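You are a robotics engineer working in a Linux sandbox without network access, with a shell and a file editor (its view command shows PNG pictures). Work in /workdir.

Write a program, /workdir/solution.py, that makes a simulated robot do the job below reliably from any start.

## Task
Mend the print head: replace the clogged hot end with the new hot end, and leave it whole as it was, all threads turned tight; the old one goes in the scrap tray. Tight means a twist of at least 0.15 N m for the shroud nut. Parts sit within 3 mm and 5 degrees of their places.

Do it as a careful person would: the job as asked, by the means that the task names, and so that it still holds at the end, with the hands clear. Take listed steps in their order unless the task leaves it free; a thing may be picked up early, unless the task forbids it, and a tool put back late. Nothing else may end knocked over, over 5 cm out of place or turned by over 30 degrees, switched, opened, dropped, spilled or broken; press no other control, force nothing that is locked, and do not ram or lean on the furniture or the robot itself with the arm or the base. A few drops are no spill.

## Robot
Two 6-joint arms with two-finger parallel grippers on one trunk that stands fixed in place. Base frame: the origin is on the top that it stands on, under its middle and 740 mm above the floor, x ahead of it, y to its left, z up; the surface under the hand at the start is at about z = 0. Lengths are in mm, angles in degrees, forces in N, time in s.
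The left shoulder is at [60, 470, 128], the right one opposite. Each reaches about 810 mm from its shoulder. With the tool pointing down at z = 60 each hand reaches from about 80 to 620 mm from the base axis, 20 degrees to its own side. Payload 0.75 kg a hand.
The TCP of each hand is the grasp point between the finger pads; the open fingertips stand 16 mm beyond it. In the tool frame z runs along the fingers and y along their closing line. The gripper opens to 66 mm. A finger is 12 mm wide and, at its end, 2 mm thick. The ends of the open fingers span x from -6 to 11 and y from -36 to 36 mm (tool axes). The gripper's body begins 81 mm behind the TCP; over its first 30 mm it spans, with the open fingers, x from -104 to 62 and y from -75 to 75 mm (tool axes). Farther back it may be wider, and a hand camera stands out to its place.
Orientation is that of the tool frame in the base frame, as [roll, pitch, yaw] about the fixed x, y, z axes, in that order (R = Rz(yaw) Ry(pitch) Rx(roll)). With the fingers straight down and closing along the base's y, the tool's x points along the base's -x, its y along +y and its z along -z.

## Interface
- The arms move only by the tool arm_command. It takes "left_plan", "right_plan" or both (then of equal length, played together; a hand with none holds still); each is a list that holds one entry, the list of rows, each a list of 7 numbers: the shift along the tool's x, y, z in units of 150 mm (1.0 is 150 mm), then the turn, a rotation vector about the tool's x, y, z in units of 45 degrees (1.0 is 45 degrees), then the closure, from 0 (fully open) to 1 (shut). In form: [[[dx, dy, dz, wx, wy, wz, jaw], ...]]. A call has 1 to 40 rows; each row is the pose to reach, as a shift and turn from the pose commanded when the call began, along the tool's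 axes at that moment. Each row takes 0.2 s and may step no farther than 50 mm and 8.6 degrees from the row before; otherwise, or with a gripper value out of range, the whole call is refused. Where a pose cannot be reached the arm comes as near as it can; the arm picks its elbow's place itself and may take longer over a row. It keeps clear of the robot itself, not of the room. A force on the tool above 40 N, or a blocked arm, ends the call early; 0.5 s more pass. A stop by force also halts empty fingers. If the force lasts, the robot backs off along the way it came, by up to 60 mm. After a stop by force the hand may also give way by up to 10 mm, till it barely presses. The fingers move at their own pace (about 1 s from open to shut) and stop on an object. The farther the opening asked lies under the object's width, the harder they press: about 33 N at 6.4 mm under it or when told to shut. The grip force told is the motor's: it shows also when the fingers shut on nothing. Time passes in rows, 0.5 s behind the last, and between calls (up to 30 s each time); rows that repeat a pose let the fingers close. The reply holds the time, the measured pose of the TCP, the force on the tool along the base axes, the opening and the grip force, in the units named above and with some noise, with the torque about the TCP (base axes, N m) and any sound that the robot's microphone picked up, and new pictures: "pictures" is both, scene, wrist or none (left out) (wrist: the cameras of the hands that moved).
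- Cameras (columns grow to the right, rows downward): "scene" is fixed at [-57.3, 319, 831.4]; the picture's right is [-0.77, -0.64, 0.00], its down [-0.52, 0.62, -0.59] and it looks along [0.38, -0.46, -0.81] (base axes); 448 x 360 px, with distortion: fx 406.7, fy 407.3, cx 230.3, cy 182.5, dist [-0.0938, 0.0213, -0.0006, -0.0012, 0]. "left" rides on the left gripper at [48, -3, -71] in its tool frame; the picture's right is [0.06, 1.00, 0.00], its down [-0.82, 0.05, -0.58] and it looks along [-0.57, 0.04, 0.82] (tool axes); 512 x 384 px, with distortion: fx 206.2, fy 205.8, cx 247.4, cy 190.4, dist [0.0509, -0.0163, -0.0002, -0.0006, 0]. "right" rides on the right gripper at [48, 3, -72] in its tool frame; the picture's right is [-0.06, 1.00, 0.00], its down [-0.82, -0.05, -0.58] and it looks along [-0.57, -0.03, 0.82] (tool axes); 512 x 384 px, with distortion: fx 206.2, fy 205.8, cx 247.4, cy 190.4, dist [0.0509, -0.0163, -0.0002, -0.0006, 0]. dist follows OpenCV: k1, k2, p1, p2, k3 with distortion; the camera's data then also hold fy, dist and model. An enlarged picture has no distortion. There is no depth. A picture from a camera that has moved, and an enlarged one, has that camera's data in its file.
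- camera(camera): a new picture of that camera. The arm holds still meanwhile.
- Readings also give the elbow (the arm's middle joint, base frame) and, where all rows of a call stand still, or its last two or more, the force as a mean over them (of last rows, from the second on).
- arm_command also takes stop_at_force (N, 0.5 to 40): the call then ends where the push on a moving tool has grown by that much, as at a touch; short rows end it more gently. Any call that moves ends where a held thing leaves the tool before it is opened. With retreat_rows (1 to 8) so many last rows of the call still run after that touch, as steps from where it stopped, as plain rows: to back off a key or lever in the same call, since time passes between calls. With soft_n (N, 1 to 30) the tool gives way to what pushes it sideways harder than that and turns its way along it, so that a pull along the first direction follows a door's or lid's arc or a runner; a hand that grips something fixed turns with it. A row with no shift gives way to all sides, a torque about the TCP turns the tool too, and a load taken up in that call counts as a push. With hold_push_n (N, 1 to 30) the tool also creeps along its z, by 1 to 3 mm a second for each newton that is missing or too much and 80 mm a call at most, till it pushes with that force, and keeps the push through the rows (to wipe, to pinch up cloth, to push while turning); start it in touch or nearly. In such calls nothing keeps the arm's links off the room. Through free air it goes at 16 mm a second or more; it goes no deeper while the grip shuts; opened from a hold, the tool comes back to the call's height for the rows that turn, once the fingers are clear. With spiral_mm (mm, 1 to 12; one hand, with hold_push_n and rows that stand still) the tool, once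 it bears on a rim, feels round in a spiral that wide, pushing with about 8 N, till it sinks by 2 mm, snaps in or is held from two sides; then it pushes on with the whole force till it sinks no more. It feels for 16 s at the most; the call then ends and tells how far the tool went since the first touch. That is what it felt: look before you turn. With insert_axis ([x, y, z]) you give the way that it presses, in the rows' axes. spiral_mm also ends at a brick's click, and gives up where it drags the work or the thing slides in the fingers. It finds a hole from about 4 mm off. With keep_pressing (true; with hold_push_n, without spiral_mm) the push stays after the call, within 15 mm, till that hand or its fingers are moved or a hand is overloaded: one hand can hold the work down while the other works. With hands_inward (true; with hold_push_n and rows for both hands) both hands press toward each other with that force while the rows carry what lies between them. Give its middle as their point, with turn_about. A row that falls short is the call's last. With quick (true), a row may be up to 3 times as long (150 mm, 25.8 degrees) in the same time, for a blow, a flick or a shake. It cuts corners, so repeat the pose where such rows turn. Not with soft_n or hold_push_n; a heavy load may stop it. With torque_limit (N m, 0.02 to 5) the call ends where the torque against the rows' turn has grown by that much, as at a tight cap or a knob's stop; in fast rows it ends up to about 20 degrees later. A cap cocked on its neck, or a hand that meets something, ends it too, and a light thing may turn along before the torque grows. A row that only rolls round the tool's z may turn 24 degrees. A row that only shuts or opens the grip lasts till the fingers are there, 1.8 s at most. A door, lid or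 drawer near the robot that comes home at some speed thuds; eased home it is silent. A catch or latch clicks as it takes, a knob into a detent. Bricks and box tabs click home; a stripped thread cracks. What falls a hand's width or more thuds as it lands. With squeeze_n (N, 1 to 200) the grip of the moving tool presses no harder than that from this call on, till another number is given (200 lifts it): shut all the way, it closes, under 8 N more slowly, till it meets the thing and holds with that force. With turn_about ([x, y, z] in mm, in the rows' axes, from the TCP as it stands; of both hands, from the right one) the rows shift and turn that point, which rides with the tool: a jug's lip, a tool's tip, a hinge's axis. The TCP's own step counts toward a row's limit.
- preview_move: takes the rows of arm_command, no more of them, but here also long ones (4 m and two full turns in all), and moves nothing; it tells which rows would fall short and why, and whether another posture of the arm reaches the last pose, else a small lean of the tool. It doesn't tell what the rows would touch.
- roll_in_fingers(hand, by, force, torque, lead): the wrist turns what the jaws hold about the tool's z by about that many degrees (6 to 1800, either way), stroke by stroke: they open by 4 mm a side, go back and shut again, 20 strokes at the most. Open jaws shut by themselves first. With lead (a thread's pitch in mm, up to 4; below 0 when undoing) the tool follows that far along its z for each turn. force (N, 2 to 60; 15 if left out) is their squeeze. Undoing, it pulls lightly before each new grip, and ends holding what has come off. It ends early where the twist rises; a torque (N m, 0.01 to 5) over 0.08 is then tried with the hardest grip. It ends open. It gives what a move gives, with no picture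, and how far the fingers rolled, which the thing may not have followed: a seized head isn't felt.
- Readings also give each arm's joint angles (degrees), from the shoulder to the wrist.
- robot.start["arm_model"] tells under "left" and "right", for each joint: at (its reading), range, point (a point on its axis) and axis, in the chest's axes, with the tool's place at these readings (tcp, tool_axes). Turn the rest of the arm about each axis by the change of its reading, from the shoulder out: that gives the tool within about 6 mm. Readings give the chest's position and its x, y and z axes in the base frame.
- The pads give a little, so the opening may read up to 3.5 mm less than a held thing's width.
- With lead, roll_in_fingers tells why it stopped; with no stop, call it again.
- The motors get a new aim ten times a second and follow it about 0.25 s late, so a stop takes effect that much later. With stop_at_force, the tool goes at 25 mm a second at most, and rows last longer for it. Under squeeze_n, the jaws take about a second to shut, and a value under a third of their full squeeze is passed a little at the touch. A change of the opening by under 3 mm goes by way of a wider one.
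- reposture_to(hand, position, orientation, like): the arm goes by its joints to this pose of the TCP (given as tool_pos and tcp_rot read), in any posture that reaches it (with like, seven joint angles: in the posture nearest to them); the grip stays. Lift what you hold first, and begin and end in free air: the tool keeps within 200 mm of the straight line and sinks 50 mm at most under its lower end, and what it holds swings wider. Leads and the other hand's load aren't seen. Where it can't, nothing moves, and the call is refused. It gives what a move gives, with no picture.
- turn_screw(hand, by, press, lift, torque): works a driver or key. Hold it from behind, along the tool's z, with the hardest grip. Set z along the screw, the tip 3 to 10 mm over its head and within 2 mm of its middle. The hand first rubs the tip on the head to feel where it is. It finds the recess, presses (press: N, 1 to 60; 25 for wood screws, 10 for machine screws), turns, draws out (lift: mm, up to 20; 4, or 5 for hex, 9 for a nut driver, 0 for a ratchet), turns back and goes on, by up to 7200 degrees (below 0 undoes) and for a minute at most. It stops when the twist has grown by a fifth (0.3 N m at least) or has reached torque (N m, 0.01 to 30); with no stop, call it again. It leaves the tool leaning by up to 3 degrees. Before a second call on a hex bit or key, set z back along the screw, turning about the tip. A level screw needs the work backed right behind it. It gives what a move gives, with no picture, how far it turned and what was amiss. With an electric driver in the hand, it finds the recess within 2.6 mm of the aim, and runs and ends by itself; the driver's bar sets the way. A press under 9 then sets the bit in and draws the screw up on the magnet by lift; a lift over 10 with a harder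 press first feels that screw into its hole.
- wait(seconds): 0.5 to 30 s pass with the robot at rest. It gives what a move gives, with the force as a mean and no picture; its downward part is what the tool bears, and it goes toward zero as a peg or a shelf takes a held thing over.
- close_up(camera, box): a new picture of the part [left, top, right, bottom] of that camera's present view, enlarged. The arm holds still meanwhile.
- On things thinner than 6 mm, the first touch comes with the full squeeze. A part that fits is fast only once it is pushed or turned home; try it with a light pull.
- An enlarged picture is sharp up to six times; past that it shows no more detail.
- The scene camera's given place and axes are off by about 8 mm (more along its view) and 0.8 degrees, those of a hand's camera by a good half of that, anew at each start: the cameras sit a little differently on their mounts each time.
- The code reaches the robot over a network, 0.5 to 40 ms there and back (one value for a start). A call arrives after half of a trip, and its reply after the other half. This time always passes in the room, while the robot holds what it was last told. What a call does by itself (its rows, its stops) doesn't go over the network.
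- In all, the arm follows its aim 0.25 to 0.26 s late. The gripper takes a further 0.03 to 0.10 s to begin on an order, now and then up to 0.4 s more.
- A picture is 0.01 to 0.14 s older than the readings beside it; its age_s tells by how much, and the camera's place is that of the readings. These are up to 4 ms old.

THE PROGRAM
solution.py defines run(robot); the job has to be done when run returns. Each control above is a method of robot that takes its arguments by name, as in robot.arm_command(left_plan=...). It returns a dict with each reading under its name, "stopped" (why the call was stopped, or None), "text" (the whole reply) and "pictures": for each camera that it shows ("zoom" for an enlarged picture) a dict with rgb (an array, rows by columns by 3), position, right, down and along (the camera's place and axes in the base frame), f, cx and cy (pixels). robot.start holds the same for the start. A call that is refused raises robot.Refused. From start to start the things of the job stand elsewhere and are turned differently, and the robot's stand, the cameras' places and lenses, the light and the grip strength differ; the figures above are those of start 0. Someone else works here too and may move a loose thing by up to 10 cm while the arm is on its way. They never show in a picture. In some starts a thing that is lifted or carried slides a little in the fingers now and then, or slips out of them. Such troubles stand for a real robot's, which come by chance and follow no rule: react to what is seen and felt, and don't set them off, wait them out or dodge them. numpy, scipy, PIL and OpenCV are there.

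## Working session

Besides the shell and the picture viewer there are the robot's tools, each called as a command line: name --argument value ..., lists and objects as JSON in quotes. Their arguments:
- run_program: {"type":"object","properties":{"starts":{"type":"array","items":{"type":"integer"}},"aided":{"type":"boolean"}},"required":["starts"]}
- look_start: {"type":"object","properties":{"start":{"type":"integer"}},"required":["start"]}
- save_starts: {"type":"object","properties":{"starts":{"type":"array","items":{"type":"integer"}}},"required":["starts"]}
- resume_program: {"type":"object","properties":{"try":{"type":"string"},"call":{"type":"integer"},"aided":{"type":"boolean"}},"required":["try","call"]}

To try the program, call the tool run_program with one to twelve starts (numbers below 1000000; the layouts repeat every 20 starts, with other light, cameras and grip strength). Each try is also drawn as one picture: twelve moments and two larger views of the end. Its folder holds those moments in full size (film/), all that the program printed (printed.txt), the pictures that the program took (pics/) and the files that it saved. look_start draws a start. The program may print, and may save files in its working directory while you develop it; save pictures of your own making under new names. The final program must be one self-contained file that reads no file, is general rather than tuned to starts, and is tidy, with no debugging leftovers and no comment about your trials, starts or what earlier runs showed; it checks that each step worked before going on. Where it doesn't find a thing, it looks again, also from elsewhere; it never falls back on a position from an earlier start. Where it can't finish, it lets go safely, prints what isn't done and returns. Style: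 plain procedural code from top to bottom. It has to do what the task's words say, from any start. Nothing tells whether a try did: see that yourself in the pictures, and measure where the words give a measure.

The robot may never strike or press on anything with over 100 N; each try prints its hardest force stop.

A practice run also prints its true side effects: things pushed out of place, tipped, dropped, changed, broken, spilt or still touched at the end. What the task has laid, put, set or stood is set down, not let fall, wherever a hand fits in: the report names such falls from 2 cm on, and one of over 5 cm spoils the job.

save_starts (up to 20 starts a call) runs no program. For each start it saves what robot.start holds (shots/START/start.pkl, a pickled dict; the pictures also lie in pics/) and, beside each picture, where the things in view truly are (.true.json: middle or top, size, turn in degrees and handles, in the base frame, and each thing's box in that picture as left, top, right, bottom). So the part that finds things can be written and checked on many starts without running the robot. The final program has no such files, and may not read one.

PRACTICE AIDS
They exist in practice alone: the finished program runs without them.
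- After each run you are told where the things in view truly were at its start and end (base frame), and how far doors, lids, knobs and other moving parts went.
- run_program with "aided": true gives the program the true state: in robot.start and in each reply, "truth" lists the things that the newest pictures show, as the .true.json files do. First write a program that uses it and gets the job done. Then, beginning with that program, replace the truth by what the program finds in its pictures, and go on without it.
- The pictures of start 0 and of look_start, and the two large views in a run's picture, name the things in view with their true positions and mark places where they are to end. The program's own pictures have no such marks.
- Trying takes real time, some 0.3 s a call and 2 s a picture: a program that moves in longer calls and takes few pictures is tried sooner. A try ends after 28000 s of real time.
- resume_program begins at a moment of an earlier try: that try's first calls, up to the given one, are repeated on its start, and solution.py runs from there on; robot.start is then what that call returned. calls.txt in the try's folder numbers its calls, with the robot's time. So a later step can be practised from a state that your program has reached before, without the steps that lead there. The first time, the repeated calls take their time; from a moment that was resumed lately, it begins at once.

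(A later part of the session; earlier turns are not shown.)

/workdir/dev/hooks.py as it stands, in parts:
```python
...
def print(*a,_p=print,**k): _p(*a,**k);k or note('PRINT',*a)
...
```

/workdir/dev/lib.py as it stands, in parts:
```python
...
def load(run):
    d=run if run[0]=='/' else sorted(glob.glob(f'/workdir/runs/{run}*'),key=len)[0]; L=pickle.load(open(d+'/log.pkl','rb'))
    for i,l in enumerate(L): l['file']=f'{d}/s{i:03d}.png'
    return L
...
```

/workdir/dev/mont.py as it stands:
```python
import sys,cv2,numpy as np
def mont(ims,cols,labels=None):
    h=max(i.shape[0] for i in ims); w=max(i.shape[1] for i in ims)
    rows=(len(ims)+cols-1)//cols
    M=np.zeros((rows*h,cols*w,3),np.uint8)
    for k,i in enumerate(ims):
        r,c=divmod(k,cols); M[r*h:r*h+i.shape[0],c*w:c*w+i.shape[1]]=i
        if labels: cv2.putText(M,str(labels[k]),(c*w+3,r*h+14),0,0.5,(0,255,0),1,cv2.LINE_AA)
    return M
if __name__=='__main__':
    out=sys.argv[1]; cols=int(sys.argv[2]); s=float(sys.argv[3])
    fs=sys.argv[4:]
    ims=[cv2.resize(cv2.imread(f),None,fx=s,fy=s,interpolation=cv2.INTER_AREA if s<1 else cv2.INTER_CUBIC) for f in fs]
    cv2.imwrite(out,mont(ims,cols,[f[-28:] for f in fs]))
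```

```bash
cd /workdir; awk '$1>="[515" && $1<="[652" && length($1)==4' runs/019_start18/notes.txt | grep -v "head(table)\|settle\| move " | cut -c1-170; cd dev; python - <<'E'
from lib import *
for l in load('019_start18'):
    if l['call']>500 and l['truth']: print(l['call'],[(t['centre'][2],t['yaw']) for t in l['truth'] if 'nut' in t['name'] and t['centre'][1]<0],end='; ')
E
```

```text
[521 959s] roll 136 q6 -142.5 [253.2 -20.7  73.2] [  -0.2    0.1 -151.5] F[2.7, 5.2, -0.3] T[-0.16, 0.08, 0.02] op 33.7 ff 0.1
[528 967s] measure #131 right nut(head) 0.91 o0.90 -> [0.1 0.2 0.1] [-0.1 -0.5  6.1]
[530 974s] roll -20 q6 -123.2 [249.5 -21.5  74.8] [   1.    -0.6 -170.5] F[-0.5, 0.5, -3.0] T[0.13, 0.02, 0.23] op 20.8 ff 23.5
[534 978s] twist_held 0.0575
[536 978s] measure #133 right nut(head) 0.84 o0.91 -> [-0.5  0.2  0.3] [-0.5 -0.1  8.9]
[539 983s] roll 16 q6 -137.2 [250.3 -22.1  74.9] [   0.8   -1.2 -156.6] F[1.3, -0.5, -1.2] T[0.07, -0.03, 0.0] op 33.0 ff 0.0
[544 995s] STOP arm_command stopped in row 18 (right hand): the torque grew by the amount asked; the commanded pose is now the measured on
[544 995s] roll -20 q6 -121.0 [252.9 -20.7  76.4] [   0.6    0.6 -173.5] F[1.6, 2.9, 0.8] T[-0.2, 0.03, 0.01] op 20.8 ff 22.8
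[546 996s] measure #135 right nut(head) 0.83 o0.91 -> [-0.2  0.1 -0.2] [-0.4  0.  12.2]
[549 1000s] roll 12 q6 -133.3 [253.  -20.7  76.6] [   0.7    0.4 -161.3] F[-0.6, -1.5, -0.5] T[0.08, -0.06, -0.01] op 32.7 ff 0.0
[556 1015s] roll -20 q6 -113.6 [248.7 -20.6  75.7] [ -0.7  -0.2 179.5] F[0.9, 4.3, 0.2] T[-0.25, 0.05, 0.25] op 21.1 ff 22.6
[560 1019s] twist_held 0.15
[562 1020s] measure #137 right nut(head) 0.87 o0.91 -> [-0.3  0.1  0.5] [-0.4  0.2 16.7]
[565 1024s] roll 19 q6 -130.8 [251.5 -21.7  76.2] [   0.4   -0.  -163.7] F[-1.1, -0.3, -1.3] T[0.14, -0.04, -0.01] op 33.0 ff 0.0
[567 1032s] roll -20 q6 -111.7 [249.4 -20.4  76.2] [ -0.8  -0.4 177.7] F[-0.9, 0.3, -0.6] T[0.13, 0.03, 0.22] op 21.1 ff 23.3
[571 1036s] twist_held 0.10750000000000001
[573 1037s] measure #139 right nut(head) 0.88 o0.92 -> [ 0.  -0.1 -0.2] [-0.2  0.2 16.8]
[576 1041s] roll 19 q6 -128.7 [250.8 -22.5  76.9] [   0.5    0.3 -165.6] F[-0.8, -2.1, -1.2] T[0.12, -0.08, 0.01] op 33.0 ff 0.1
[579 1052s] roll -20 q6 -110.3 [249.1 -20.5  75.8] [ -1.   -1.  176.3] F[1.5, 6.7, -0.9] T[-0.23, 0.05, 0.27] op 21.1 ff 22.1
[583 1056s] twist_held 0.1325
[585 1056s] measure #141 right nut(head) 0.87 o0.92 -> [-0.1 -0.1  0.4] [-0.3  0.  16.2]
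[588 1061s] roll 18 q6 -126.5 [251.  -22.9  76. ] [   1.     0.4 -167.8] F[0.2, 0.6, -0.4] T[0.07, 0.04, 0.01] op 33.0 ff 0.1
[594 1074s] roll -20 q6 -108.4 [249.6 -20.4  74.6] [ -0.2   0.1 174.2] F[0.9, 1.6, -0.2] T[-0.13, -0.01, 0.29] op 20.8 ff 23.2
[598 1078s] twist_held 0.1225
[600 1079s] measure #143 right nut(head) 0.87 o0.92 -> [-0.4  0.   0.2] [-0.4  0.1 16.5]
[603 1084s] roll 18 q6 -124.4 [250.7 -20.7  75. ] [   0.3   -0.  -169.8] F[-0.2, -0.2, 0.0] T[0.07, -0.05, 0.02] op 33.0 ff 0.1
[609 1097s] roll -20 q6 -106.3 [249.1 -20.3  76.2] [ -0.3  -0.5 172.2] F[0.9, 1.9, -0.5] T[-0.01, 0.06, 0.24] op 21.1 ff 22.8
[613 1101s] twist_held 0.0925
[615 1102s] measure #145 right nut(head) 0.88 o0.92 -> [-0.2  0.   0.1] [-0.3  0.  17.1]
[618 1106s] roll 18 q6 -123.0 [250.5 -21.1  76.6] [   0.5    0.2 -171.2] F[1.4, 0.7, -0.7] T[0.02, 0.02, -0.02] op 33.0 ff 0.1
[620 1115s] roll -20 q6 -104.6 [250.1 -20.4  75.9] [ -1.4  -0.6 170.9] F[2.1, 2.5, -0.1] T[0.1, -0.12, 0.21] op 20.8 ff 22.8
[624 1119s] twist_held 0.1175
[626 1120s] measure #147 right nut(head) 0.86 o0.92 -> [-0.3 -0.4  0.4] [-0.3  0.1 17.2]
[629 1124s] roll 19 q6 -121.5 [249.4 -21.   76.1] [   0.8    0.3 -172.3] F[1.2, 1.7, -1.0] T[-0.05, -0.04, 0.05] op 33.0 ff 0.0
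[632 1134s] roll -20 q6 -103.6 [250.1 -20.4  76.4] [ -0.5  -0.1 169.5] F[1.4, 3.0, -0.4] T[-0.05, -0.04, 0.24] op 20.8 ff 22.9
[636 1138s] twist_held 0.12
[638 1139s] measure #149 right nut(head) 0.86 o0.92 -> [-0.3 -0.2  0.2] [-0.3  0.1 16.9]
[641 1141s] roll 19 q6 -120.3 [250.1 -20.7  76.5] [   0.3    0.  -173.8] F[-0.4, -1.5, -1.4] T[0.12, -0.04, 0.01] op 33.0 ff 0.1
[642 1143s] tighten === right right nut on head [ 0.1 -0.2  0.9] [ -0.3  -0.2 118.1]
[643 1144s] STOP arm_command stopped in row 3 (right hand): the torque grew by the amount asked; the commanded pose is now the measured one
[643 1144s] roll -285 q6 -115.7 [250.3 -20.8  76.7] [   0.8   -0.1 -178.3] F[0.6, 1.4, 0.2] T[-0.1, -0.04, -0.16] op 20.8 ff 23.1
[645 1146s] roll 45 q6 -161.9 [250.8 -20.6  76.7] [   0.7   -0.4 -132.1] F[0.0, 0.4, 0.0] T[-0.13, 0.02, 0.03] op 32.7 ff 0.0
[647 1147s] measure #151 right nut(head) 0.88 o0.89 -> [ 0.1 -0.  -0.5] [-0.   0.3  4.3]
[649 1153s] STOP arm_command stopped in row 12 (right hand): the torque grew by the amount asked; the commanded pose is now the measured on
[649 1153s] roll -20 q6 -152.9 [252.3 -20.5  77.5] [   2.3    0.1 -140.7] F[1.3, 2.3, 2.4] T[-0.19, 0.06, -0.04] op 20.8 ff 23.3
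[651 1154s] measure #153 right nut(head) 0.83 o0.90 -> [-0.2  0.2  0.2] [-0.6  0.1  8.3]
[652 1154s] tighten === right right nut on head [ 0.  -0.2  0.9] [ -0.5  -0.3 117.7]
528 [(62.0, 55.0)]; 529 [(62.0, 55.0)]; 536 [(62.0, 46.0)]; 537 [(62.0, 46.0)]; 546 [(62.0, 41.0)]; 547 [(62.0, 41.0)]; 562 [(62.0, 39.0)]; 563 [(62.0, 39.0)]; 573 [(62.0, 37.0)]; 574 [(62.0, 37.0)]; 585 [(62.0, 35.0)]; 586 [(62.0, 35.0)]; 600 [(62.0, 33.0)]; 601 [(62.0, 33.0)]; 615 [(62.0, 31.0)]; 616 [(62.0, 31.0)]; 626 [(62.0, 30.0)]; 627 [(62.0, 30.0)]; 638 [(62.0, 28.0)]; 639 [(62.0, 28.0)]; 647 [(62.0, 28.0)]; 648 [(62.0, 28.0)]; 651 [(62.0, 28.0)]; 652 [(62.0, 28.0)]; 656 [(62.0, 28.0)]; 657 [(62.0, 28.0)]; 659 [(62.0, 28.0)]; 660 [(62.0, 28.0)]; 
```

```bash
cd /workdir; awk '$1>="[468" && $1<="[556" && length($1)==4' runs/019_start18/notes.txt | cut -c1-150; for s in 0 5 11 18; do grep " roll " runs/019_start$s/notes.txt | awk '$NF>5{s+=$NF;n++} END{print s/n}'; done
```

```text
[468 862s] wiggle z 80.3 err [-0.  -0.3  4.6] F[-2.6, -6.5, 4.4] T[-0.03, -0.03, 0.02] op 20.8 ff 22.7
[468 862s] lower right nut -0.6
[470 865s] move r [254.  -17.4 113.9] [ 0.5 -0.5 48.2] err [ 0.2  1.3 -0.2] 
[471 865s] measure #125 right nut(astray) 0.9 o0.88 -> [0.2 0.1 0.9] [-0.2  0.2  0.4]
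[472 865s] measure #126 head(table) 0.91 -> [ 0.  -0.3 -0. ] [-0.1 -0.   0.1]
[472 865s] mount === right right nut on head [-0.3 -0.1  5.2] [ -0.2  -0.5 160.9]
[473 868s] move r [252.8 -19.8 123.5] [-0.1  0.1 48.6] err [ 0.3  0.6 -4.8] 
[474 868s] measure #127 right nut(head) 0.89 o0.87 -> [ 0.1 -0.2 -0.2] [-0.1 -0.   0.1]
[475 868s] measure #128 head(table) 0.89 -> [-0.1  0.1 -0.6] [ 0.3 -0.1 -0.1]
[476 870s] move r [252.8 -20.5  98.1] [-0.1 -0.  49. ] err [ 0.1 -0.6 -2.7] 
[477 870s] measure #129 right nut(head) 0.87 o0.87 -> [0.  0.1 0. ] [-0.1 -0.  -0.2]
[478 870s] measure #130 head(table) 0.91 -> [0.  0.3 0.5] [-0.1  0.   0.1]
[479 872s] move r [252.5 -20.8  79.4] [ 0.1 -0.1 48.9] err [-0.1 -0.5 -0.9] 
[479 872s] settle err [-0.1 -0.6 -0.9] [-0.3  0.1  0. ]
[480 875s] roll -148 q6 164.8 [252.1 -21.2  79.2] [ -0.1   0.1 -98.6] F[-0.8, -1.9, -0.3] T[-0.05, 0.11, 0.04] op 20.8 ff 22.9
[481 876s] settle err [0.2 0.6 0.2] [ 0.1 -0.  -0.3]
[482 879s] roll 315 q6 -149.7 [253.2 -19.7  80.2] [   0.4    0.5 -144.2] F[0.9, 3.0, -0.2] T[-0.14, 0.04, 0.01] op 32.7 ff 0.1
[486 884s] move r [252.6 -22.2  78.2] [  -0.1   -0.3 -143.8] err [ 0.7 -1.2 -1.5] 
[487 886s] move r [252.8 -19.6  81.1] [   0.2    0.4 -143.6] err [0.9 1.4 1.4] 
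[488 887s] move r [251.6 -21.1  79.8] [  -0.    -0.1 -143.7] err [-0.3 -0.1  0.1] 
[488 887s] settle err [-0.3 -0.1  0.1] [-0.1 -0.  -0.1]
[489 891s] roll -315 q6 164.7 [252.  -21.   80.1] [  0.   -0.  -98.5] F[1.0, 0.9, 0.7] T[-0.05, 0.08, 0.04] op 20.8 ff 23.0
[490 892s] settle err [0.1 0.6 1.1] [ 0.1 -0.  -0.4]
[491 896s] roll 315 q6 -149.9 [252.2 -21.   80.1] [  -0.1    0.  -143.9] F[1.5, 1.1, -0.7] T[-0.01, 0.05, -0.02] op 32.7 ff 0.0
[491 896s] settle err [ 0.3 -0.   1.1] [ 0.   0.  -0.6]
[492 900s] roll -315 q6 164.8 [252.1 -21.   79.7] [  0.   -0.  -98.5] F[1.3, 1.4, -0.4] T[-0.03, 0.12, 0.03] op 20.8 ff 22.8
[494 902s] move r [253.2 -22.   78.3] [ -0.1   0.1 -98.7] err [ 0.8 -0.7 -0. ] 
[494 902s] settle err [ 0.8 -0.7 -0. ] [-0.   0.1 -0.2]
[495 906s] roll 316 q6 -150.4 [253.2 -21.5  78.6] [   0.     0.  -143.5] F[0.3, 0.8, 0.2] T[-0.04, 0.04, 0.0] op 32.7 ff 0.0
[496 907s] settle err [0.  0.4 0.5] [ 0.3  0.3 -0.2]
[497 911s] roll -316 q6 164.7 [252.2 -21.2  78.3] [ -0.1   0.5 -98.8] F[-0.7, -1.7, -0.2] T[0.27, 0.01, 0.02] op 20.8 ff 22.6
[498 912s] settle err [-0.5 -0.2  0.9] [ 0.1  0.5 -0.2]
[499 916s] roll 315 q6 -150.0 [252.1 -21.4  79. ] [  -0.5    0.4 -144.1] F[-0.6, -2.7, -1.2] T[0.11, -0.06, 0.0] op 32.7 ff 0.1
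[500 917s] move r [252.  -19.9  79. ] [   0.5    0.2 -143.4] err [0.1 1.1 1.4] 
[501 918s] move r [250.7 -22.   76.8] [  -0.2   -0.3 -143.6] err [-1.2 -0.9 -0.8] 
[502 920s] settle err [-0.2 -0.5 -0.6] [-0.2 -0.2  0.1]
[503 923s] roll -315 q6 164.7 [251.9 -21.6  76.5] [ -0.1  -0.1 -98.5] F[-1.4, -1.7, -0.6] T[0.23, 0.05, 0.01] op 20.8 ff 23.0
[504 924s] settle err [-0.3 -0.3 -0.3] [-0.1 -0.  -0.4]
[505 928s] roll 315 q6 -149.9 [252.8 -21.4  76.8] [   0.2   -0.  -143.9] F[-0.1, -1.0, -1.0] T[0.09, -0.08, 0.03] op 32.7 ff 0.1
[507 930s] settle err [-0.4  0.3  0.3] [ 0.3  0.2 -0.2]
[508 934s] roll -316 q6 164.6 [252.2 -21.1  76.6] [  0.1   0.2 -98.5] F[1.4, 2.1, -0.3] T[-0.02, 0.1, 0.04] op 20.5 ff 23.3
[509 935s] settle err [-0.4 -0.1  0.6] [ 0.   0.1 -0.4]
[510 939s] roll 315 q6 -149.8 [252.4 -21.2  76.6] [   0.     0.2 -144.1] F[2.3, 5.4, -0.5] T[-0.13, 0.06, 0.03] op 32.7 ff 0.2
[510 939s] settle err [ 0.5 -0.2  0.4] [ 0.2  0.  -0.8]
[511 943s] roll -315 q6 164.6 [252.3 -21.2  76.1] [  0.1   0.2 -98.5] F[0.0, -0.7, -0.2] T[0.14, -0.01, 0.02] op 20.5 ff 22.9
[512 944s] settle err [-0.   0.1  0.7] [ 0.1  0.1 -0.5]
[513 947s] roll 316 q6 -150.2 [252.3 -21.2  76.5] [  -0.     0.3 -143.8] F[0.2, 1.2, -0.3] T[0.02, -0.04, -0.01] op 33.7 ff 0.1
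[513 947s] settle err [ 0.4 -0.1  1.1] [ 0.2  0.1 -1.1]
[514 950s] STOP arm_command stopped in row 10 (right hand): the torque grew by the amount asked; the commanded pose is now the measured on
[514 950s] roll -316 q6 -5.1 [251.7 -22.3  76.4] [ 0.   0.1 71.3] F[-0.9, -2.4, 0.7] T[0.04, -0.03, -0.13] op 20.8 ff 22.6
[516 952s] move r [253.3 -20.5  76.6] [ 0.3 -0.3 73.6] err [ 0.5 -0.7  1.4] 
[517 953s] move r [253.9 -20.3  77.5] [ 0.5 -0.2 73.4] err [ 1.1 -0.6  2.4] 
[518 955s] move r [254.9 -20.6  77.5] [ 0.5 -0.4 73.1] err [ 2.1 -0.8  2.4] 
[519 956s] move r [253.8 -21.1  76.7] [ 0.1 -0.  72.8] err [ 1.  -1.3  1.5] 
[520 957s] move r [254.1 -18.6  75.1] [ 0.2 -0.4 72.7] err [ 1.3  1.2 -0.1] 
[520 957s] settle err [ 1.4  1.3 -0.1] [ 0.4 -0.2  1.4]
[521 959s] roll 136 q6 -142.5 [253.2 -20.7  73.2] [  -0.2    0.1 -151.5] F[2.7, 5.2, -0.3] T[-0.16, 0.08, 0.02] op 33.7 ff 0.1
[522 961s] move r [251.3 -22.1  75.2] [   0.     0.3 -151.4] err [-0.5 -1.2  0. ] 
[524 963s] move r [251.1 -22.8  74.8] [  -0.     0.  -151.7] err [-0.7 -1.9 -0.4] 
[526 966s] move r [251.4 -22.3  75.9] [  -0.2   -0.3 -152. ] err [-0.5 -1.3  0.7] 
[527 967s] settle err [-0.7 -1.1 -1.6] [0.  0.1 0.5]
[528 967s] measure #131 right nut(head) 0.91 o0.90 -> [0.1 0.2 0.1] [-0.1 -0.5  6.1]
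[529 967s] measure #132 head(table) 0.81 -> [-0.4  0.4 -0.3] [0.5 0.9 0.1]
[530 974s] roll -20 q6 -123.2 [249.5 -21.5  74.8] [   1.    -0.6 -170.5] F[-0.5, 0.5, -3.0] T[0.13, 0.02, 0.23] op 20.8 ff 23.5
[534 978s] twist_held 0.0575
[536 978s] measure #133 right nut(head) 0.84 o0.91 -> [-0.5  0.2  0.3] [-0.5 -0.1  8.9]
[537 978s] measure #134 head(table) 0.76 0.76 0.21 0.1 0.11 0.27 0.12 0.1 -> [ 0.1 -0.3  0.4] [ 0.2 -0.  -0. ]
[538 982s] settle err [-1.8 -0.7 -1.2] [-0.9 -0.5 -0. ]
[539 983s] roll 16 q6 -137.2 [250.3 -22.1  74.9] [   0.8   -1.2 -156.6] F[1.3, -0.5, -1.2] T[0.07, -0.03, 0.0] op 33.0 ff 0.0
[540 984s] move r [252.3 -24.7  75.3] [   0.1   -0.1 -155.5] err [ 0.5 -3.7 -0.7] 
[541 985s] move r [251.7 -21.6  77.9] [   0.4    0.2 -155.8] err [-0.  -0.5  1.9] 
[542 987s] move r [251.5 -22.3  72.8] [  -0.    -0.5 -155.8] err [-0.2 -1.2 -3.2] 
[543 988s] move r [251.9 -20.8  76.4] [   0.5    0.4 -156.3] err [0.1 0.3 0.4] 
[543 988s] settle err [0.1 0.3 0.4] [ 0.2  0.  -0.2]
[544 995s] STOP arm_command stopped in row 18 (right hand): the torque grew by the amount asked; the commanded pose is now the measured on
[544 995s] roll -20 q6 -121.0 [252.9 -20.7  76.4] [   0.6    0.6 -173.5] F[1.6, 2.9, 0.8] T[-0.2, 0.03, 0.01] op 20.8 ff 22.8
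[546 996s] measure #135 right nut(head) 0.83 o0.91 -> [-0.2  0.1 -0.2] [-0.4  0.  12.2]
[547 996s] measure #136 head(table) 0.76 0.76 0.21 0.1 0.11 0.28 0.12 0.11 -> [-0.1 -0.  -0.2] [0.1 0.1 0. ]
[548 999s] settle err [1.4 0.2 0.5] [ 0.3 -0.   0. ]
[549 1000s] roll 12 q6 -133.3 [253.  -20.7  76.6] [   0.7    0.4 -161.3] F[-0.6, -1.5, -0.5] T[0.08, -0.06, -0.01] op 32.7 ff 0.0
[551 1003s] move r [251.5 -21.1  76.1] [   0.8    0.2 -162.9] err [-0.2 -0.1  0.1] 
[553 1006s] move r [251.3 -22.8  75.1] [   0.2   -0.4 -162.8] err [-0.4 -1.9 -1. ] 
[554 1007s] move r [251.1 -20.9  76.5] [   0.5    0.2 -162.4] err [-0.6  0.1  0.4] 
[555 1008s] settle err [-0.6  0.2 -0.5] [ 0.2  0.  -1.1]
[556 1015s] roll -20 q6 -113.6 [248.7 -20.6  75.7] [ -0.7  -0.2 179.5] F[0.9, 4.3, 0.2] T[-0.25, 0.05, 0.25] op 21.1 ff 22.6
33.0447
33.0868
32.9684
22.9761
```

View /workdir/runs/019_start18/film.png

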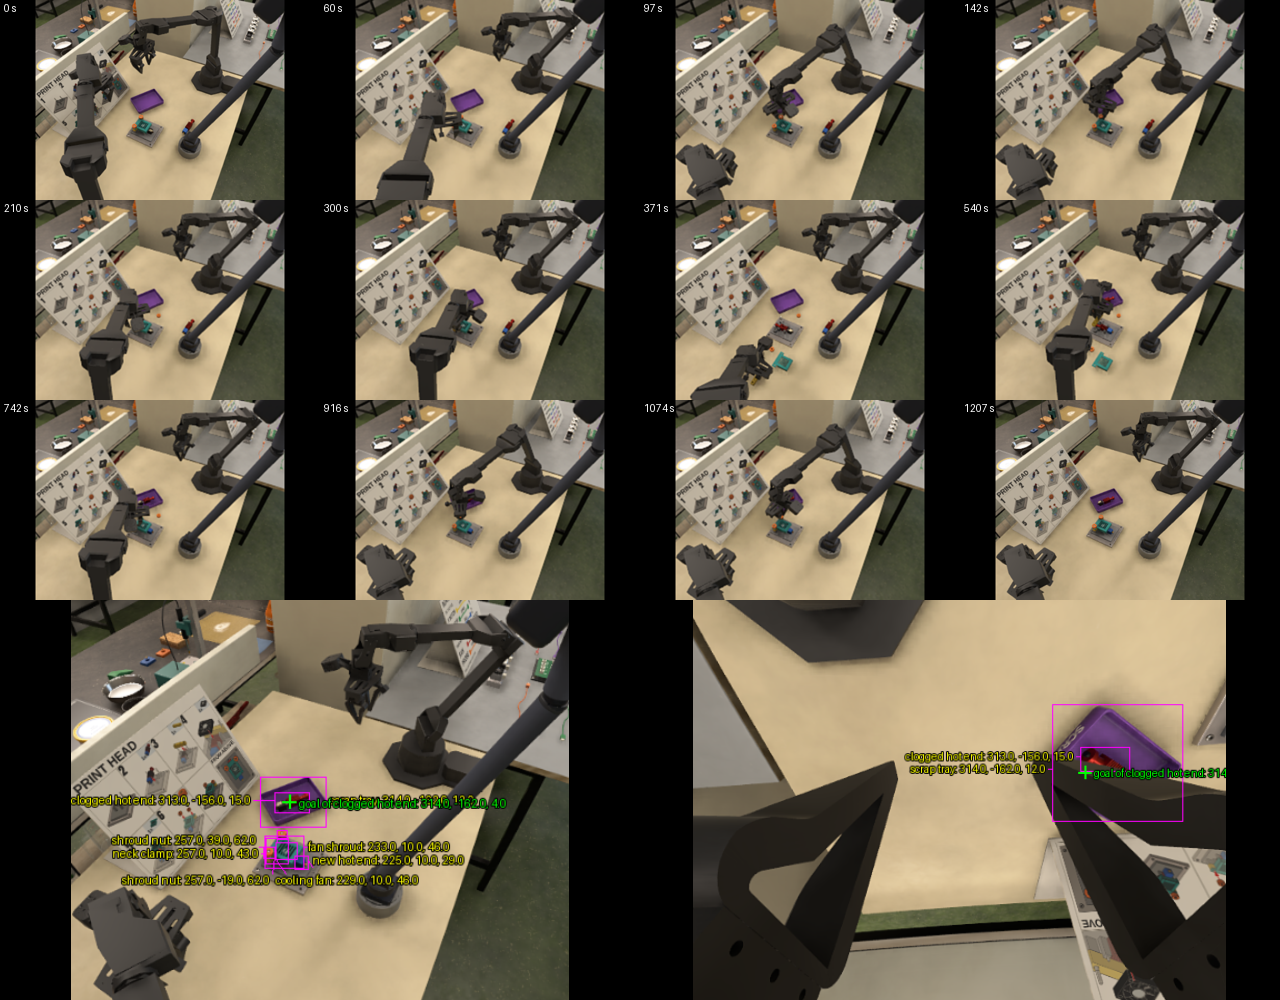

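```bash
cd /workdir; cat > dev/n.sh <<'E'
#!/bin/bash
awk -v a=$2 -v b=$3 '{n=substr($1,2)+0} n>=a && n<=b' /workdir/runs/$1/notes.txt | sed 's/ T\[[^]]*\]//' | cut -c1-${4:-150}
E
chmod +x dev/n.sh; dev/n.sh 019_start18 186 215; echo; dev/n.sh 019_start5 249 270; echo;  dev/n.sh 019_start11 236 252
```

```text
[186 389s] move r [221.5   7.2  64.3] [  -0.4   -0.4 -179.3] err [-0.3 -0.8 -1.9] 
[187 389s] measure #54 clogged hot end(head) 0.88 o0.92 -> [ 0.1  0.2 -0.2] [-0.  -0.1  0.1]
[188 389s] measure #55 head(table) 0.85 -> [-0.3  0.2  0.1] [-0.1  0.2  0.1]
[189 392s] move r [221.9   7.8  41.5] [  -0.    -0.  -179.8] err [-0.1 -0.3 -0.4] 
[189 392s] settle err [-0.1 -0.4 -0.4] [-0.3  0.  -0.3]
[191 395s] move r [223.    8.   68.6] [   0.4   -0.4 -179.7] err [ 0.4 -0.2 -4.9] F[2.3, 6.5, 0.0] op 21.1 ff 23.2
[191 395s] pick_up === right clogged hot end on right [ 2.  0. 24.] [-179.8    0.2   -0.3]
[192 399s] STOP arm_command stopped in row 16 (right hand): the held thing left the tool; the commanded pose is now the measured one
[192 399s] !! move stopped in row 16 (right hand): the held thing left the tool; the commanded pose is now the measured one
[192 399s] PRINT Setback: stopped in row 16 (right hand): the held thing left the tool; the commanded pose is now the measured one.
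[195 402s] move r [ 241.1 -105.1  115.7] [  0.6  -0.1 114.6] err [-1.5  2.9  0.7] F[1.3, 2.2, 1.7] op 11.9 ff 0.2
[196 408s] move r [ 241.6 -106.7  168.9] [-0.  -0.   0.3] err [-1.9  3.2 -1.1] 
[198 408s] measure #57 clogged hot end(None) o0.71 0.8 o0.80 -> [-0.5  1.6 -0.3] [-0.6 -0.6 -4.9]
[198 408s] measure #57 clogged hot end(None) o0.73 0.79 o0.80 -> [-0.7  1.4 -2. ] [19.2  0.3 -5. ]
[198 408s] measure #57 clogged hot end(None) 0.5 0.8 o0.80 -> [-1.9  1.2 -0.3] [-0.7 -0.6 -4.9]
[198 408s] measure #57 clogged hot end(None) 0.46 0.49 0.41 0.78 o0.80 -> [  0.1  -0.  -11.7] [ 10.  -17.4  -5. ]
[198 408s] measure #57 clogged hot end(None) 0.75 0.79 o0.79 -> [-1.3 -0.9 -3.3] [-20.4  -1.6  -4.7]
[198 408s] measure #57 clogged hot end(None) 0.68 0.68 0.55 0.44 o0.75 -> [-1.9  1.4 -1.5] [-5.3  2.4 -2.7]
[198 408s] measure #57 clogged hot end(None) 0.41 0.47 0.53 0.76 o0.79 -> [-21.2  -6.2 -18.3] [ -7.4  40.8 -18.9]
[198 408s] measure #57 clogged hot end(None) 0.32 0.4 0.35 0.59 -> NONE
[198 408s] measure #57 clogged hot end(None) 0.23 0.3 0.29 0.47 -> NONE
[198 408s] measure #57 clogged hot end(None) 0.2 0.27 0.27 0.34 -> NONE
[198 408s] measure #57 clogged hot end(None) 0.76 0.41 0.5 0.46 o0.80 -> [ -6.5  -0.8 -12.3] [ 8.3 17.  -4.7]
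[198 408s] find clogged hot end table [ 173.1 -171.6   -0.3] [ -0.   -0.  -25.4]
[199 432s] move r [ 170.1 -169.4   75.4] [ -0.3  -0.2 154.7] err [-0.8  1.1 -0.2] 
[200 432s] measure #58 clogged hot end(table) 0.94 o0.89 -> [-1.2  1.2  0.3] [ 0.3 -0.   0.2]
[201 434s] move r [ 168.8 -167.6   47.2] [  0.1   0.1 154.8] err [-1.6  1.3 -0.7] 
[202 434s] measure #59 clogged hot end(table) 0.94 o0.92 -> [-0.3  0.   0.1] [ 0.3 -0.  -0. ]
[203 437s] move r [ 168.7 -168.    24.2] [ -0.    0.2 155.2] err [-1.4  0.8  0.1] 
[204 438s] settle err [-0.3 -0.2  0.1] [-0.5 -0.5  0.2]
[206 441s] move r [ 169.4 -166.3   36.6] [ -0.9   0.  155.2] err [-0.4  2.4  0.2] F[0.2, 1.1, -1.8] op 21.1 ff 22.8
[206 441s] pick_up === right clogged hot end on right [ 2.6 -0.2 24.3] [-179.8   -0.3   -1. ]
[207 446s] move r [ 276.7 -204.3   78.2] [ 0.1  0.7 58.5] err [-3.8  1.7  1.1] 
[208 446s] measure #60 tray(table) 0.82 o0.96 -> [4.9 0.2 1.2] [-0.2 -0.4 -2. ]
[209 449s] move r [ 309.3 -158.1   56.2] [ 0.2  1.1 56.6] err [-4.6  3.7 -1.4] 
[210 449s] measure #61 clogged hot end(right) 0.91 o0.90 -> [ 0.  -0.1  0.1] [ 0.4  0.2 -0.2]
[211 452s] move r [ 309.3 -159.5   38.5] [ 0.3  1.4 56.9] err [-4.8  2.3 -2. ] F[-0.2, 0.1, -1.8] op 21.1 ff 23.4
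[212 453s] move r [ 310.7 -157.8   28.1] [ 0.6  0.8 57.1] err [-3.4  4.   4.6] F[-1.7, -1.0, 9.0] op 21.1 ff 22.5
[214 456s] move r [ 310.2 -153.6   61.4] [ 1.1  0.3 57.2] err [-1.5  3.4 -0.3] 
[215 456s] measure #62 clogged hot end(astray) 0.87 o0.92 -> [ 0.1 -0.1  0. ] [ 0.6 -0.1 -0.2]
[215 456s] set_down === right clogged hot end on tray [-5.1  1.5  4.6] [  0.6   0.  -89.4]
[215 456s] STEP True
[215 456s] CHECKPOINT bring new hot end head

[249 486s] measure #68 head(table) 0.89 -> [-0.4  0.5 -0.3] [0.1 0.  0. ]
[249 486s] mount === right new hot end on head [ 0.5 -0.1  0.2] [ 0.1 -0.4 -0.2]
[249 486s] STEP True
[249 486s] CHECKPOINT bring clamp head
[251 495s] move r [ 207.4 -369.5  200.9] [ 1.5 -0.8  0.1] err [-2.6  0.5  0.9] 
[253 503s] move l [187.7 -31.9  70.7] [ -0.1  -0.5 179.9] err [ 0.5 -0.2  0.4] 
[254 503s] measure #69 clamp(table) 0.04 0.26 -> NONE
[256 503s] measure #71 clamp(None) o0.99 0.98 o0.97 -> [-0.3 -0.   0.1] [-0.7  0.6 -0.2]
[256 503s] !! pick_up the clamp has been moved
[256 503s] PRINT Setback: the clamp has been moved.
[257 506s] move l [187.1 -30.9 111.4] [  0.2  -1.4 179.7] err [-0.5  1.  -3.6] F[0.2, 2.1, -2.5] op 65.8 ff 0.1
[259 514s] move l [133.7 -38.1  71.3] [ 0.3 -0.1 -0.4] err [-0.3  1.8  1.1] 
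[260 514s] measure #72 clamp(table) 0.5 0.5 -> NONE
[262 514s] measure #74 clamp(None) o0.95 0.97 o0.96 -> [0.2 0.2 1.5] [-0.6  0.6  0. ]
[262 514s] !! pick_up the clamp has been moved
[262 514s] PRINT Setback: the clamp has been moved.
[263 517s] move l [133.7 -39.1 111.9] [ 0.4 -0.1 -0.7] err [ 0.  -1.  -3.1] F[-0.1, -6.9, 1.2] op 65.8 ff 0.0
[264 520s] move l [105.6 -46.7  75.3] [-0.4 -0.2 -0.3] err [-1.5 -2.9  3.8] 
[265 520s] measure #75 clamp(table) 0.93 o0.95 -> [ 0.4  0.7 -1.5] [-0.5  0.3  0.1]
[266 522s] move l [108.6 -43.4  42.5] [ 0.1 -0.1 -0.1] err [0.8 0.8 0.5] 
[267 522s] measure #76 clamp(table) 0.91 o0.94 -> [ 0.2  0.3 -0.1] [-0.4  0.1 -0. ]
[268 524s] move l [107.8 -46.   22.6] [-0.1  0.  -0.1] err [-0.2 -1.6 -0.9] 
[269 526s] settle err [ 0.5 -0.3 -0.8] [ 0.3 -0.1 -0.3]

[236 487s] measure #65 new hot end(right) 0.92 o0.77 -> [-0.5  1.2  1.2] [-0.3  0.3 -0.1]
[237 490s] move r [173.5 -41.7  38.4] [  0.9  -0.1 116.1] err [-0.1  0.1  1.4] F[-0.2, -0.4, -1.4] op 20.8 ff 32.9
[238 492s] move r [173.2 -41.7  25.3] [  1.2  -0.4 115.9] err [-0.4  0.1  5.4] F[-0.1, -3.0, 2.4] op 20.8 ff 32.9
[240 495s] move r [174.7 -42.   62.2] [  1.   -0.8 116.1] err [0.7 0.3 2.8] 
[241 495s] measure #66 new hot end(astray) 0.94 o0.85 -> [ 0.6 -0.8 -1. ] [0.1 0.2 0. ]
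[241 495s] set_down === right new hot end on table [175.1 -43.9   0.3] [ -0.   -0.  115.8]
[242 501s] move r [ 206.3 -371.1  200.2] [ 1.1 -0.6  0.4] err [-3.7 -1.1  0.2] 
[243 505s] move l [176.6 -46.7  79.3] [  0.3  -0.4 -64.2] err [ 0.4 -0.5  3.1] 
[244 505s] measure #67 new hot end(table) 0.07 0.02 0.05 0.08 -> NONE
[246 505s] measure #69 new hot end(None) o0.66 0.86 o0.91 -> [ 2.3 -0.3 -0.7] [-1.4  0.5  4.3]
[246 505s] measure #69 new hot end(None) 0.2 0.52 0.44 0.33 -> NONE
[246 505s] measure #69 new hot end(None) 0.15 0.26 0.21 0.12 -> NONE
[246 505s] measure #69 new hot end(None) o0.85 0.73 0.7 0.51 0.59 o0.92 -> [ 2.1 -0.2 -0.3] [  1.7 -11.3  -1.3]
[246 505s] measure #69 new hot end(None) 0.63 0.89 o0.84 -> [ -4.2  -2.2 -13.1] [-12.2  17.8   4.7]
[246 505s] measure #69 new hot end(None) 0.91 o0.88 -> [ 0.7 -0.8 -3.2] [-21.8   1.    4.1]
[246 505s] !! pick_up the new hot end has been moved
[246 505s] PRINT Setback: the new hot end has been moved.
[247 517s] move l [177.2 -46.6 111.1] [  0.9  -0.2 -64.4] err [ 0.6  0.1 -3.9] F[1.5, -4.4, 0.3] op 66.0 ff 0.1
[248 519s] move l [133.6  -4.5  71.4] [  0.7   0.  -60.1] err [ 0.4 -0.9 -3.9] 
[249 519s] measure #70 new hot end(table) 0.96 o0.91 -> [-0.5  0.4  0.5] [ 0.   0.2 -0.2]
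[250 522s] move l [134.9  -4.4  47.1] [  0.4  -0.3 -60.3] err [ 1.8 -0.2 -0.6] 
[251 522s] measure #71 new hot end(table) 0.97 o0.92 -> [-0.2  0.2 -0.4] [-0.1  0.3 -0. ]
[252 524s] move l [134.2  -4.5  23. ] [  0.3  -0.3 -60.3] err [ 1.4 -0.1 -0.4] 
```

```bash
cd /workdir; dev/n.sh 019_start18 0 135 | grep -v "settle\|head(" | cut -c1-135; for s in 0 5 11; do grep -c " roll .*op 2[01]" runs/019_start$s/notes.txt;  grep "CHECKPOINT" runs/019_start$s/notes.txt | awk '{printf "%s%s ",$1,$2}'; echo; done
```

```text
[0 0s] CHECKPOINT survey 
[1 4s] move l [210.8 368.2 202.1] [-0.8 -1.  -0. ] err [ 0.8 -1.8  2.1] 
[2 4s] calibrate_camera True 0.62 1.0 [ 36.3  -0.5 -62.6] [-28.2 -26.7  83.4]
[3 7s] move r [ 209.5 -370.4  202. ] [ 0.7 -0.7  0.2] err [-0.5 -0.4  2. ] 
[4 7s] calibrate_camera True 0.96 [ 50.5  -3.1 -77.9] [-26.7 -28.5  90.5]
[5 10s] move l [209.5 369.6 200.4] [-0.6 -0.6 -0. ] err [-0.5 -0.4  0.4] 
[8 17s] move l [247.5   9.2 172.7] [ 0.1 -0.5 -0.1] err [-0.2  1.7  2.7] 
[10 17s] find head table [262.9  -0.5  -4.2] [0.  0.  5.3]
[11 23s] move l [208.1 370.6 201.6] [-1.  -0.9 -0.2] err [-1.9  0.6  1.6] 
[12 27s] move r [195.1 -17.7 147.9] [ 0.1 -0.4  0.1] err [ 1.9 -0.7  2.1] 
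[15 37s] move r [ 214.1 -154.3  166.7] [-0.2 -0.3 49.7] err [1.  0.8 0.9] 
[18 43s] move r [ 208.6 -369.9  201.3] [ 0.7 -0.5  0.1] err [-1.4  0.1  1.3] 
[19 48s] move l [192.2   4.9 148.2] [-0.2 -0.5 -0. ] err [-1.   1.9  2.4] 
[22 60s] move l [213.2 145.  166.5] [  0.1  -0.5 -49.8] err [0.1 0.1 0.7] 
[24 60s] calibrate_arms [252.2   8.5   0. ] [0.  0.  0.6] bias [-1.15 -0.26 -0.16  2.73  2.7  -5.78] [ 1.63 -0.09  0.31 -3.23 -0.56  0.
[25 67s] move l [208.9 369.8 201.7] [-1.1 -1.   0.1] err [-1.1 -0.2  1.7] 
[27 67s] measure #15 tray(None) o0.95 0.9 o0.97 -> [ 3.5 -0.7 -5.2] [ 0.1  0.9 -2.2]
[27 67s] measure #15 tray(None) 0.12 0.2 -> NONE
[27 67s] measure #15 tray(None) 0.11 0.12 -> NONE
[28 72s] move r [259.8 -54.3 245.3] [ 0.3 -0.4 -0. ] err [-2.4 -0.4  5.3] 
[30 72s] measure #17 tray(None) o0.97 0.97 o0.98 -> [ 0.3 -0.3 -1.8] [-0.1  0.3  0.2]
[30 72s] find tray table [ 308.1 -161.8   -1.8] [  0.  -0. -32.]
[31 77s] move r [ 210.4 -369.   201.2] [ 0.8 -0.4 -0.1] err [0.4 1.  1.2] 
[32 79s] move l [208.9 370.3 200.6] [-0.9 -0.6  0.1] err [-1.1  0.3  0.6] 
[34 79s] measure #19 new hot end(None) o0.72 0.93 o0.85 -> [-0.9 -2.1 -1.6] [-0.3  0.2  8. ]
[36 88s] move r [ 176.6 -115.6  172.5] [ -1.   -0.2 179.8] err [ 1.6 -1.1  2.5] 
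[38 88s] measure #21 new hot end(None) o0.83 0.89 o0.79 -> [-0.4  0.1  1. ] [-2.3  0.8  0. ]
[38 88s] find new hot end table [  42.7 -111.1    1. ] [ -0.    0.  -96.9]
[38 88s] STEP True
[38 88s] CHECKPOINT bring right nut table
[39 92s] move r [251.8 -22.  126. ] [ -0.2  -0.4 158.2] err [ 0.  -1.7  2.9] 
[40 92s] measure #22 right nut(head) 0.9 o0.91 -> [-0.1  0.4  1.3] [0.8 0.2 0.4]
[42 95s] move r [253.5 -21.9  96.2] [ -0.2   0.4 158.5] err [ 1.3 -1.4 -0.3] 
[43 95s] measure #24 right nut(head) 0.91 o0.90 -> [ 0.1  0.1 -0.3] [ 0.2  0.2 -0.2]
[45 97s] move r [253.6 -20.9  75.4] [ -0.3   0.1 158.4] err [ 1.3 -0.3 -0.9] 
[48 102s] roll 72 q6 -164.2 [252.6 -20.9  76.7] [  -0.1   -0.1 -130.1] F[-0.3, -3.2, 0.1] op 20.8 ff 23.0
[50 104s] move r [252.9 -20.4  74.7] [   0.2    0.1 -130.2] err [ 0.9  0.8 -0.4] 
[51 108s] roll -315 q6 150.3 [252.3 -20.5  75.2] [  0.1   0.  -84.6] F[0.5, 1.4, -0.2] op 32.7 ff 0.1
[53 113s] roll 316 q6 -164.5 [252.5 -20.9  75.8] [   0.    -0.2 -129.7] F[0.1, -1.8, -0.7] op 20.8 ff 22.8
[55 117s] roll -315 q6 149.6 [252.6 -20.6  75.9] [  0.   -0.1 -83.8] F[0.9, 3.5, 0.9] op 32.7 ff 0.3
[56 121s] roll 315 q6 -164.4 [252.8 -20.4  76.2] [   0.     0.1 -129.9] F[0.5, 1.6, 0.9] op 20.8 ff 23.1
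[58 125s] roll -316 q6 150.5 [252.9 -21.3  76.5] [ -0.   -0.2 -84.7] F[-0.8, -1.0, -0.9] op 32.7 ff 0.1
[59 129s] roll 316 q6 -164.4 [252.7 -21.   77.2] [   0.    -0.2 -129.8] F[0.4, 0.0, 0.8] op 20.8 ff 23.5
[61 134s] roll -316 q6 150.4 [252.6 -20.7  76.9] [  0.1  -0.  -84.6] F[1.4, 3.1, 0.7] op 32.7 ff 0.0
[62 137s] roll 316 q6 -164.6 [252.9 -20.8  77.2] [   0.2    0.  -129.7] F[0.9, 1.2, 2.8] op 20.8 ff 22.8
[64 142s] roll -316 q6 150.9 [252.9 -21.1  76.3] [  0.2  -0.2 -85.1] F[0.0, 0.0, -0.3] op 32.7 ff 0.0
[65 143s] move r [251.8 -20.7  76.7] [  0.    0.1 -85.6] err [-0.8  0.6 -1.3] 
[66 144s] move r [253.1 -21.   79.1] [  0.1  -0.3 -85.4] err [0.5 0.4 1.1] 
[67 148s] roll 316 q6 -164.1 [252.6 -20.6  79.7] [  -0.     0.1 -130.2] F[0.5, 2.0, 1.9] op 20.8 ff 23.2
[69 152s] roll -315 q6 149.8 [252.5 -21.6  78.6] [ -0.1  -0.1 -84.1] F[0.1, 0.6, -0.8] op 32.7 ff 0.1
[70 156s] roll 315 q6 -164.6 [252.  -21.4  79.3] [  -0.2   -0.  -129.7] F[-1.1, -1.5, 0.8] op 20.8 ff 22.9
[72 161s] roll -316 q6 150.9 [252.5 -21.1  79.4] [  0.   -0.  -85.1] F[-0.6, 0.9, -0.5] op 32.7 ff 0.0
[73 165s] roll 316 q6 -164.4 [252.3 -20.9  79.7] [   0.1    0.1 -129.9] F[0.5, 2.6, 1.2] op 20.5 ff 22.9
[74 166s] move r [252.8 -21.   85. ] [   0.    -0.1 -129.9] err [ 0.5 -0.1 -1.3] F[2.0, 2.2, 0.0] op 20.5 ff 23.1
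[75 168s] move r [253.1 -20.4  95.9] [   0.1   -0.2 -130. ] err [ 0.4  0.6 -1.3] F[2.2, 4.4, 0.8] op 20.5 ff 23.3
[75 168s] pick_up === right right nut on right [ 0.2 -0.5 19.7] [-150.3   99.     0.1]
[77 182s] move r [ 205.3 -105.    52.8] [  0.   -0.2 -85. ] err [-0.2  0.2  3.1] 
[78 182s] measure #26 right nut(right) 0.78 0.78 0.77 0.78 o0.89 -> [-0.5 -0.3  0.3] [ 0.3 -0.2 -4. ]
[79 184s] move r [ 205.  -106.8   30.6] [  0.3  -0.6 -80.9] err [ 0.1 -1.5 -1.8] F[-0.7, -0.9, -2.3] op 20.5 ff 22.7
[80 186s] move r [ 204.9 -104.9   19.9] [  0.9  -0.  -81. ] err [0.  0.4 4.5] F[-1.7, -3.2, 6.9] op 20.5 ff 23.6
[82 189s] move r [ 207.3 -103.6   55.5] [  1.7  -0.3 -80.9] err [1.9 1.2 1.4] 
[83 189s] measure #27 right nut(astray) 0.88 o0.86 -> [-0.5  0.   0.5] [ 0.7  0.1 -0.1]
[83 189s] set_down === right right nut on table [ 205.5 -104.7    1. ] [ -0.    0.  161.6]
[83 189s] STEP True
[83 189s] CHECKPOINT bring left nut table
[84 194s] move r [ 206.8 -370.   197.8] [ 0.9 -0.1  0.1] err [-3.2  0.  -2.2] 
[85 198s] move l [253.1  38.5 124.4] [  0.   -0.4 -22.2] err [0.5 1.4 1.4] 
[86 198s] measure #28 left nut(head) 0.93 o0.89 -> [-0.8  0.4  1. ] [ 0.1 -0.1 -0. ]
[88 201s] move l [252.1  38.2  96.2] [  0.4  -0.1 -21.8] err [-0.4  1.  -0.1] 
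[89 201s] measure #30 left nut(head) 0.93 o0.88 -> [ 0.2  0.  -0.1] [-0.  -0.1  0.2]
[91 203s] move l [252.8  36.7  75.6] [  0.1  -0.1 -21.9] err [ 0.4 -0.6 -0.4] 
[92 205s] roll 115 q6 164.5 [251.9  38.1  75.9] [ 0.4 -0.4 92.3] F[0.6, 0.0, 2.7] op 20.8 ff 23.0
[94 210s] roll -315 q6 -149.0 [252.6  37.5  75.2] [ -0.1  -0.4 138.9] F[-0.2, 0.4, -0.9] op 32.7 ff 0.1
[97 216s] roll 316 q6 164.5 [251.8  38.1  75.8] [ 0.1 -0.3 92.3] F[1.4, -1.3, 0.6] op 20.8 ff 23.4
[99 220s] roll -315 q6 -149.8 [251.8  38.1  75.5] [ -0.1  -0.2 138.1] F[0.5, -1.2, -1.0] op 32.7 ff 0.0
[100 224s] roll 315 q6 164.4 [251.8  38.   76. ] [-0.  -0.2 92.2] F[-0.1, 0.9, 0.4] op 20.8 ff 23.2
[102 229s] roll -316 q6 -150.0 [251.4  37.9  76.2] [  0.   -0.2 137.8] F[0.5, -1.2, 0.2] op 32.7 ff 0.0
[104 234s] roll 317 q6 164.6 [251.6  37.8  76.8] [-0.2 -0.3 92.4] F[0.6, -0.2, -0.2] op 20.8 ff 23.0
[106 238s] roll -315 q6 -149.3 [251.4  38.   76.9] [ -0.1  -0.2 138.4] F[2.0, -3.6, 0.8] op 32.7 ff 0.2
[107 242s] roll 315 q6 164.6 [251.6  37.9  77.4] [-0.2 -0.1 92.4] F[0.7, -2.1, 1.5] op 20.8 ff 22.7
[109 247s] roll -316 q6 -150.8 [251.1  37.9  77.6] [ -0.3  -0.3 136.9] F[-0.3, 1.4, 0.8] op 32.7 ff 0.0
[110 250s] roll 316 q6 164.8 [251.9  38.1  78.2] [-0.2 -0.3 92.5] F[-0.8, 1.6, 2.4] op 20.8 ff 23.0
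[112 255s] roll -316 q6 -150.2 [251.4  38.1  78.2] [ -0.2  -0.1 137.5] F[1.0, -0.7, -0.4] op 32.7 ff 0.1
[113 258s] roll 316 q6 164.4 [251.8  38.   78.7] [-0.3 -0.2 92.2] F[0.6, -1.7, 4.2] op 20.5 ff 23.1
[115 263s] roll -316 q6 -150.6 [251.8  37.2  78.5] [ -0.4   0.2 137.2] F[0.4, -1.4, -0.2] op 32.3 ff 0.1
[117 268s] roll 317 q6 164.8 [252.   38.6  78.8] [-0.2 -0.1 92.7] F[0.9, -0.2, 1.5] op 20.8 ff 23.4
[118 270s] move l [252.3  38.1  85.4] [-0.4 -0.  92.7] err [ 0.3 -0.5  0.1] F[0.4, -1.6, -0.2] op 20.8 ff 22.8
[119 272s] move l [252.5  37.9  95.9] [-0.6 -0.1 92.7] err [ 0.2 -0.1 -1.4] F[1.3, -3.6, 0.4] op 20.8 ff 22.9
[119 272s] pick_up === left left nut on left [ 0.5  0.6 18.8] [ 99.8 149.4  -0.2]
[120 276s] move l [221.1 121.1  48.4] [-0.8 -0.1 92.8] err [ 0.7  0.4 -0.4] 
[121 276s] measure #32 left nut(left) 0.82 o0.88 -> [-0.6  0.3  0. ] [ 2.4  1.5 -3.3]
[122 278s] move l [220.9 122.9  32.4] [ 2.  -1.9 95.9] err [0.9 2.3 0.5] F[0.4, 2.3, -1.9] op 20.8 ff 22.5
[123 280s] move l [220.2 120.1  19.3] [ 1.5 -1.8 96. ] err [ 0.2 -0.5  4.4] F[-1.6, 2.1, 5.0] op 20.8 ff 22.7
[125 283s] move l [220.  117.9  55.7] [ 0.9 -1.4 95.8] err [-0.1 -0.9  2.5] 
[126 283s] measure #33 left nut(astray) 0.91 o0.87 -> [ 0.1 -0.2  0.5] [-0.6 -0.8 -0.3]
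[126 283s] set_down === left left nut on table [220.2 119.7   0.9] [ -0.    0.  159.8]
[126 283s] STEP True
[126 283s] CHECKPOINT bring shroud table
[128 295s] move l [226.1   9.8 110.2] [   0.3    0.1 -179.5] err [0.4 1.7 1. ] 
[129 295s] measure #34 shroud(head) 0.96 o0.96 -> [-0.5 -0.1 -0.1] [-0.  -0.9 -0.1]
[131 297s] move l [224.9   8.8  79.5] [   2.4    0.8 -179.5] err [-0.1  0.8 -1.7] 
[132 297s] measure #36 shroud(head) 0.94 o0.95 -> [0.1 0.1 0.1] [ 0.   0.2 -0.1]
[134 300s] move l [226.4   8.8  57.6] [   2.     0.5 -179.3] err [ 0.8  0.8 -0.4] 
38
[00s] [3794s] [82195s] [130297s] [148330s] [164355s] [181382s] [218450s] [272540s] [300589s] [333636s] [356673s] [446829s] [5491003s] [5561016s] 
38
[00s] [39101s] [84198s] [132299s] [150333s] [172364s] [189393s] [216441s] [249486s] [291566s] [318609s] [347656s] [426797s] [526965s] [534982s] 
38
[00s] [3797s] [84199s] [131301s] [148333s] [165358s] [182388s] [222462s] [280565s] [311618s] [338655s] [367700s] [466870s] [5521021s] [5591034s] 
```

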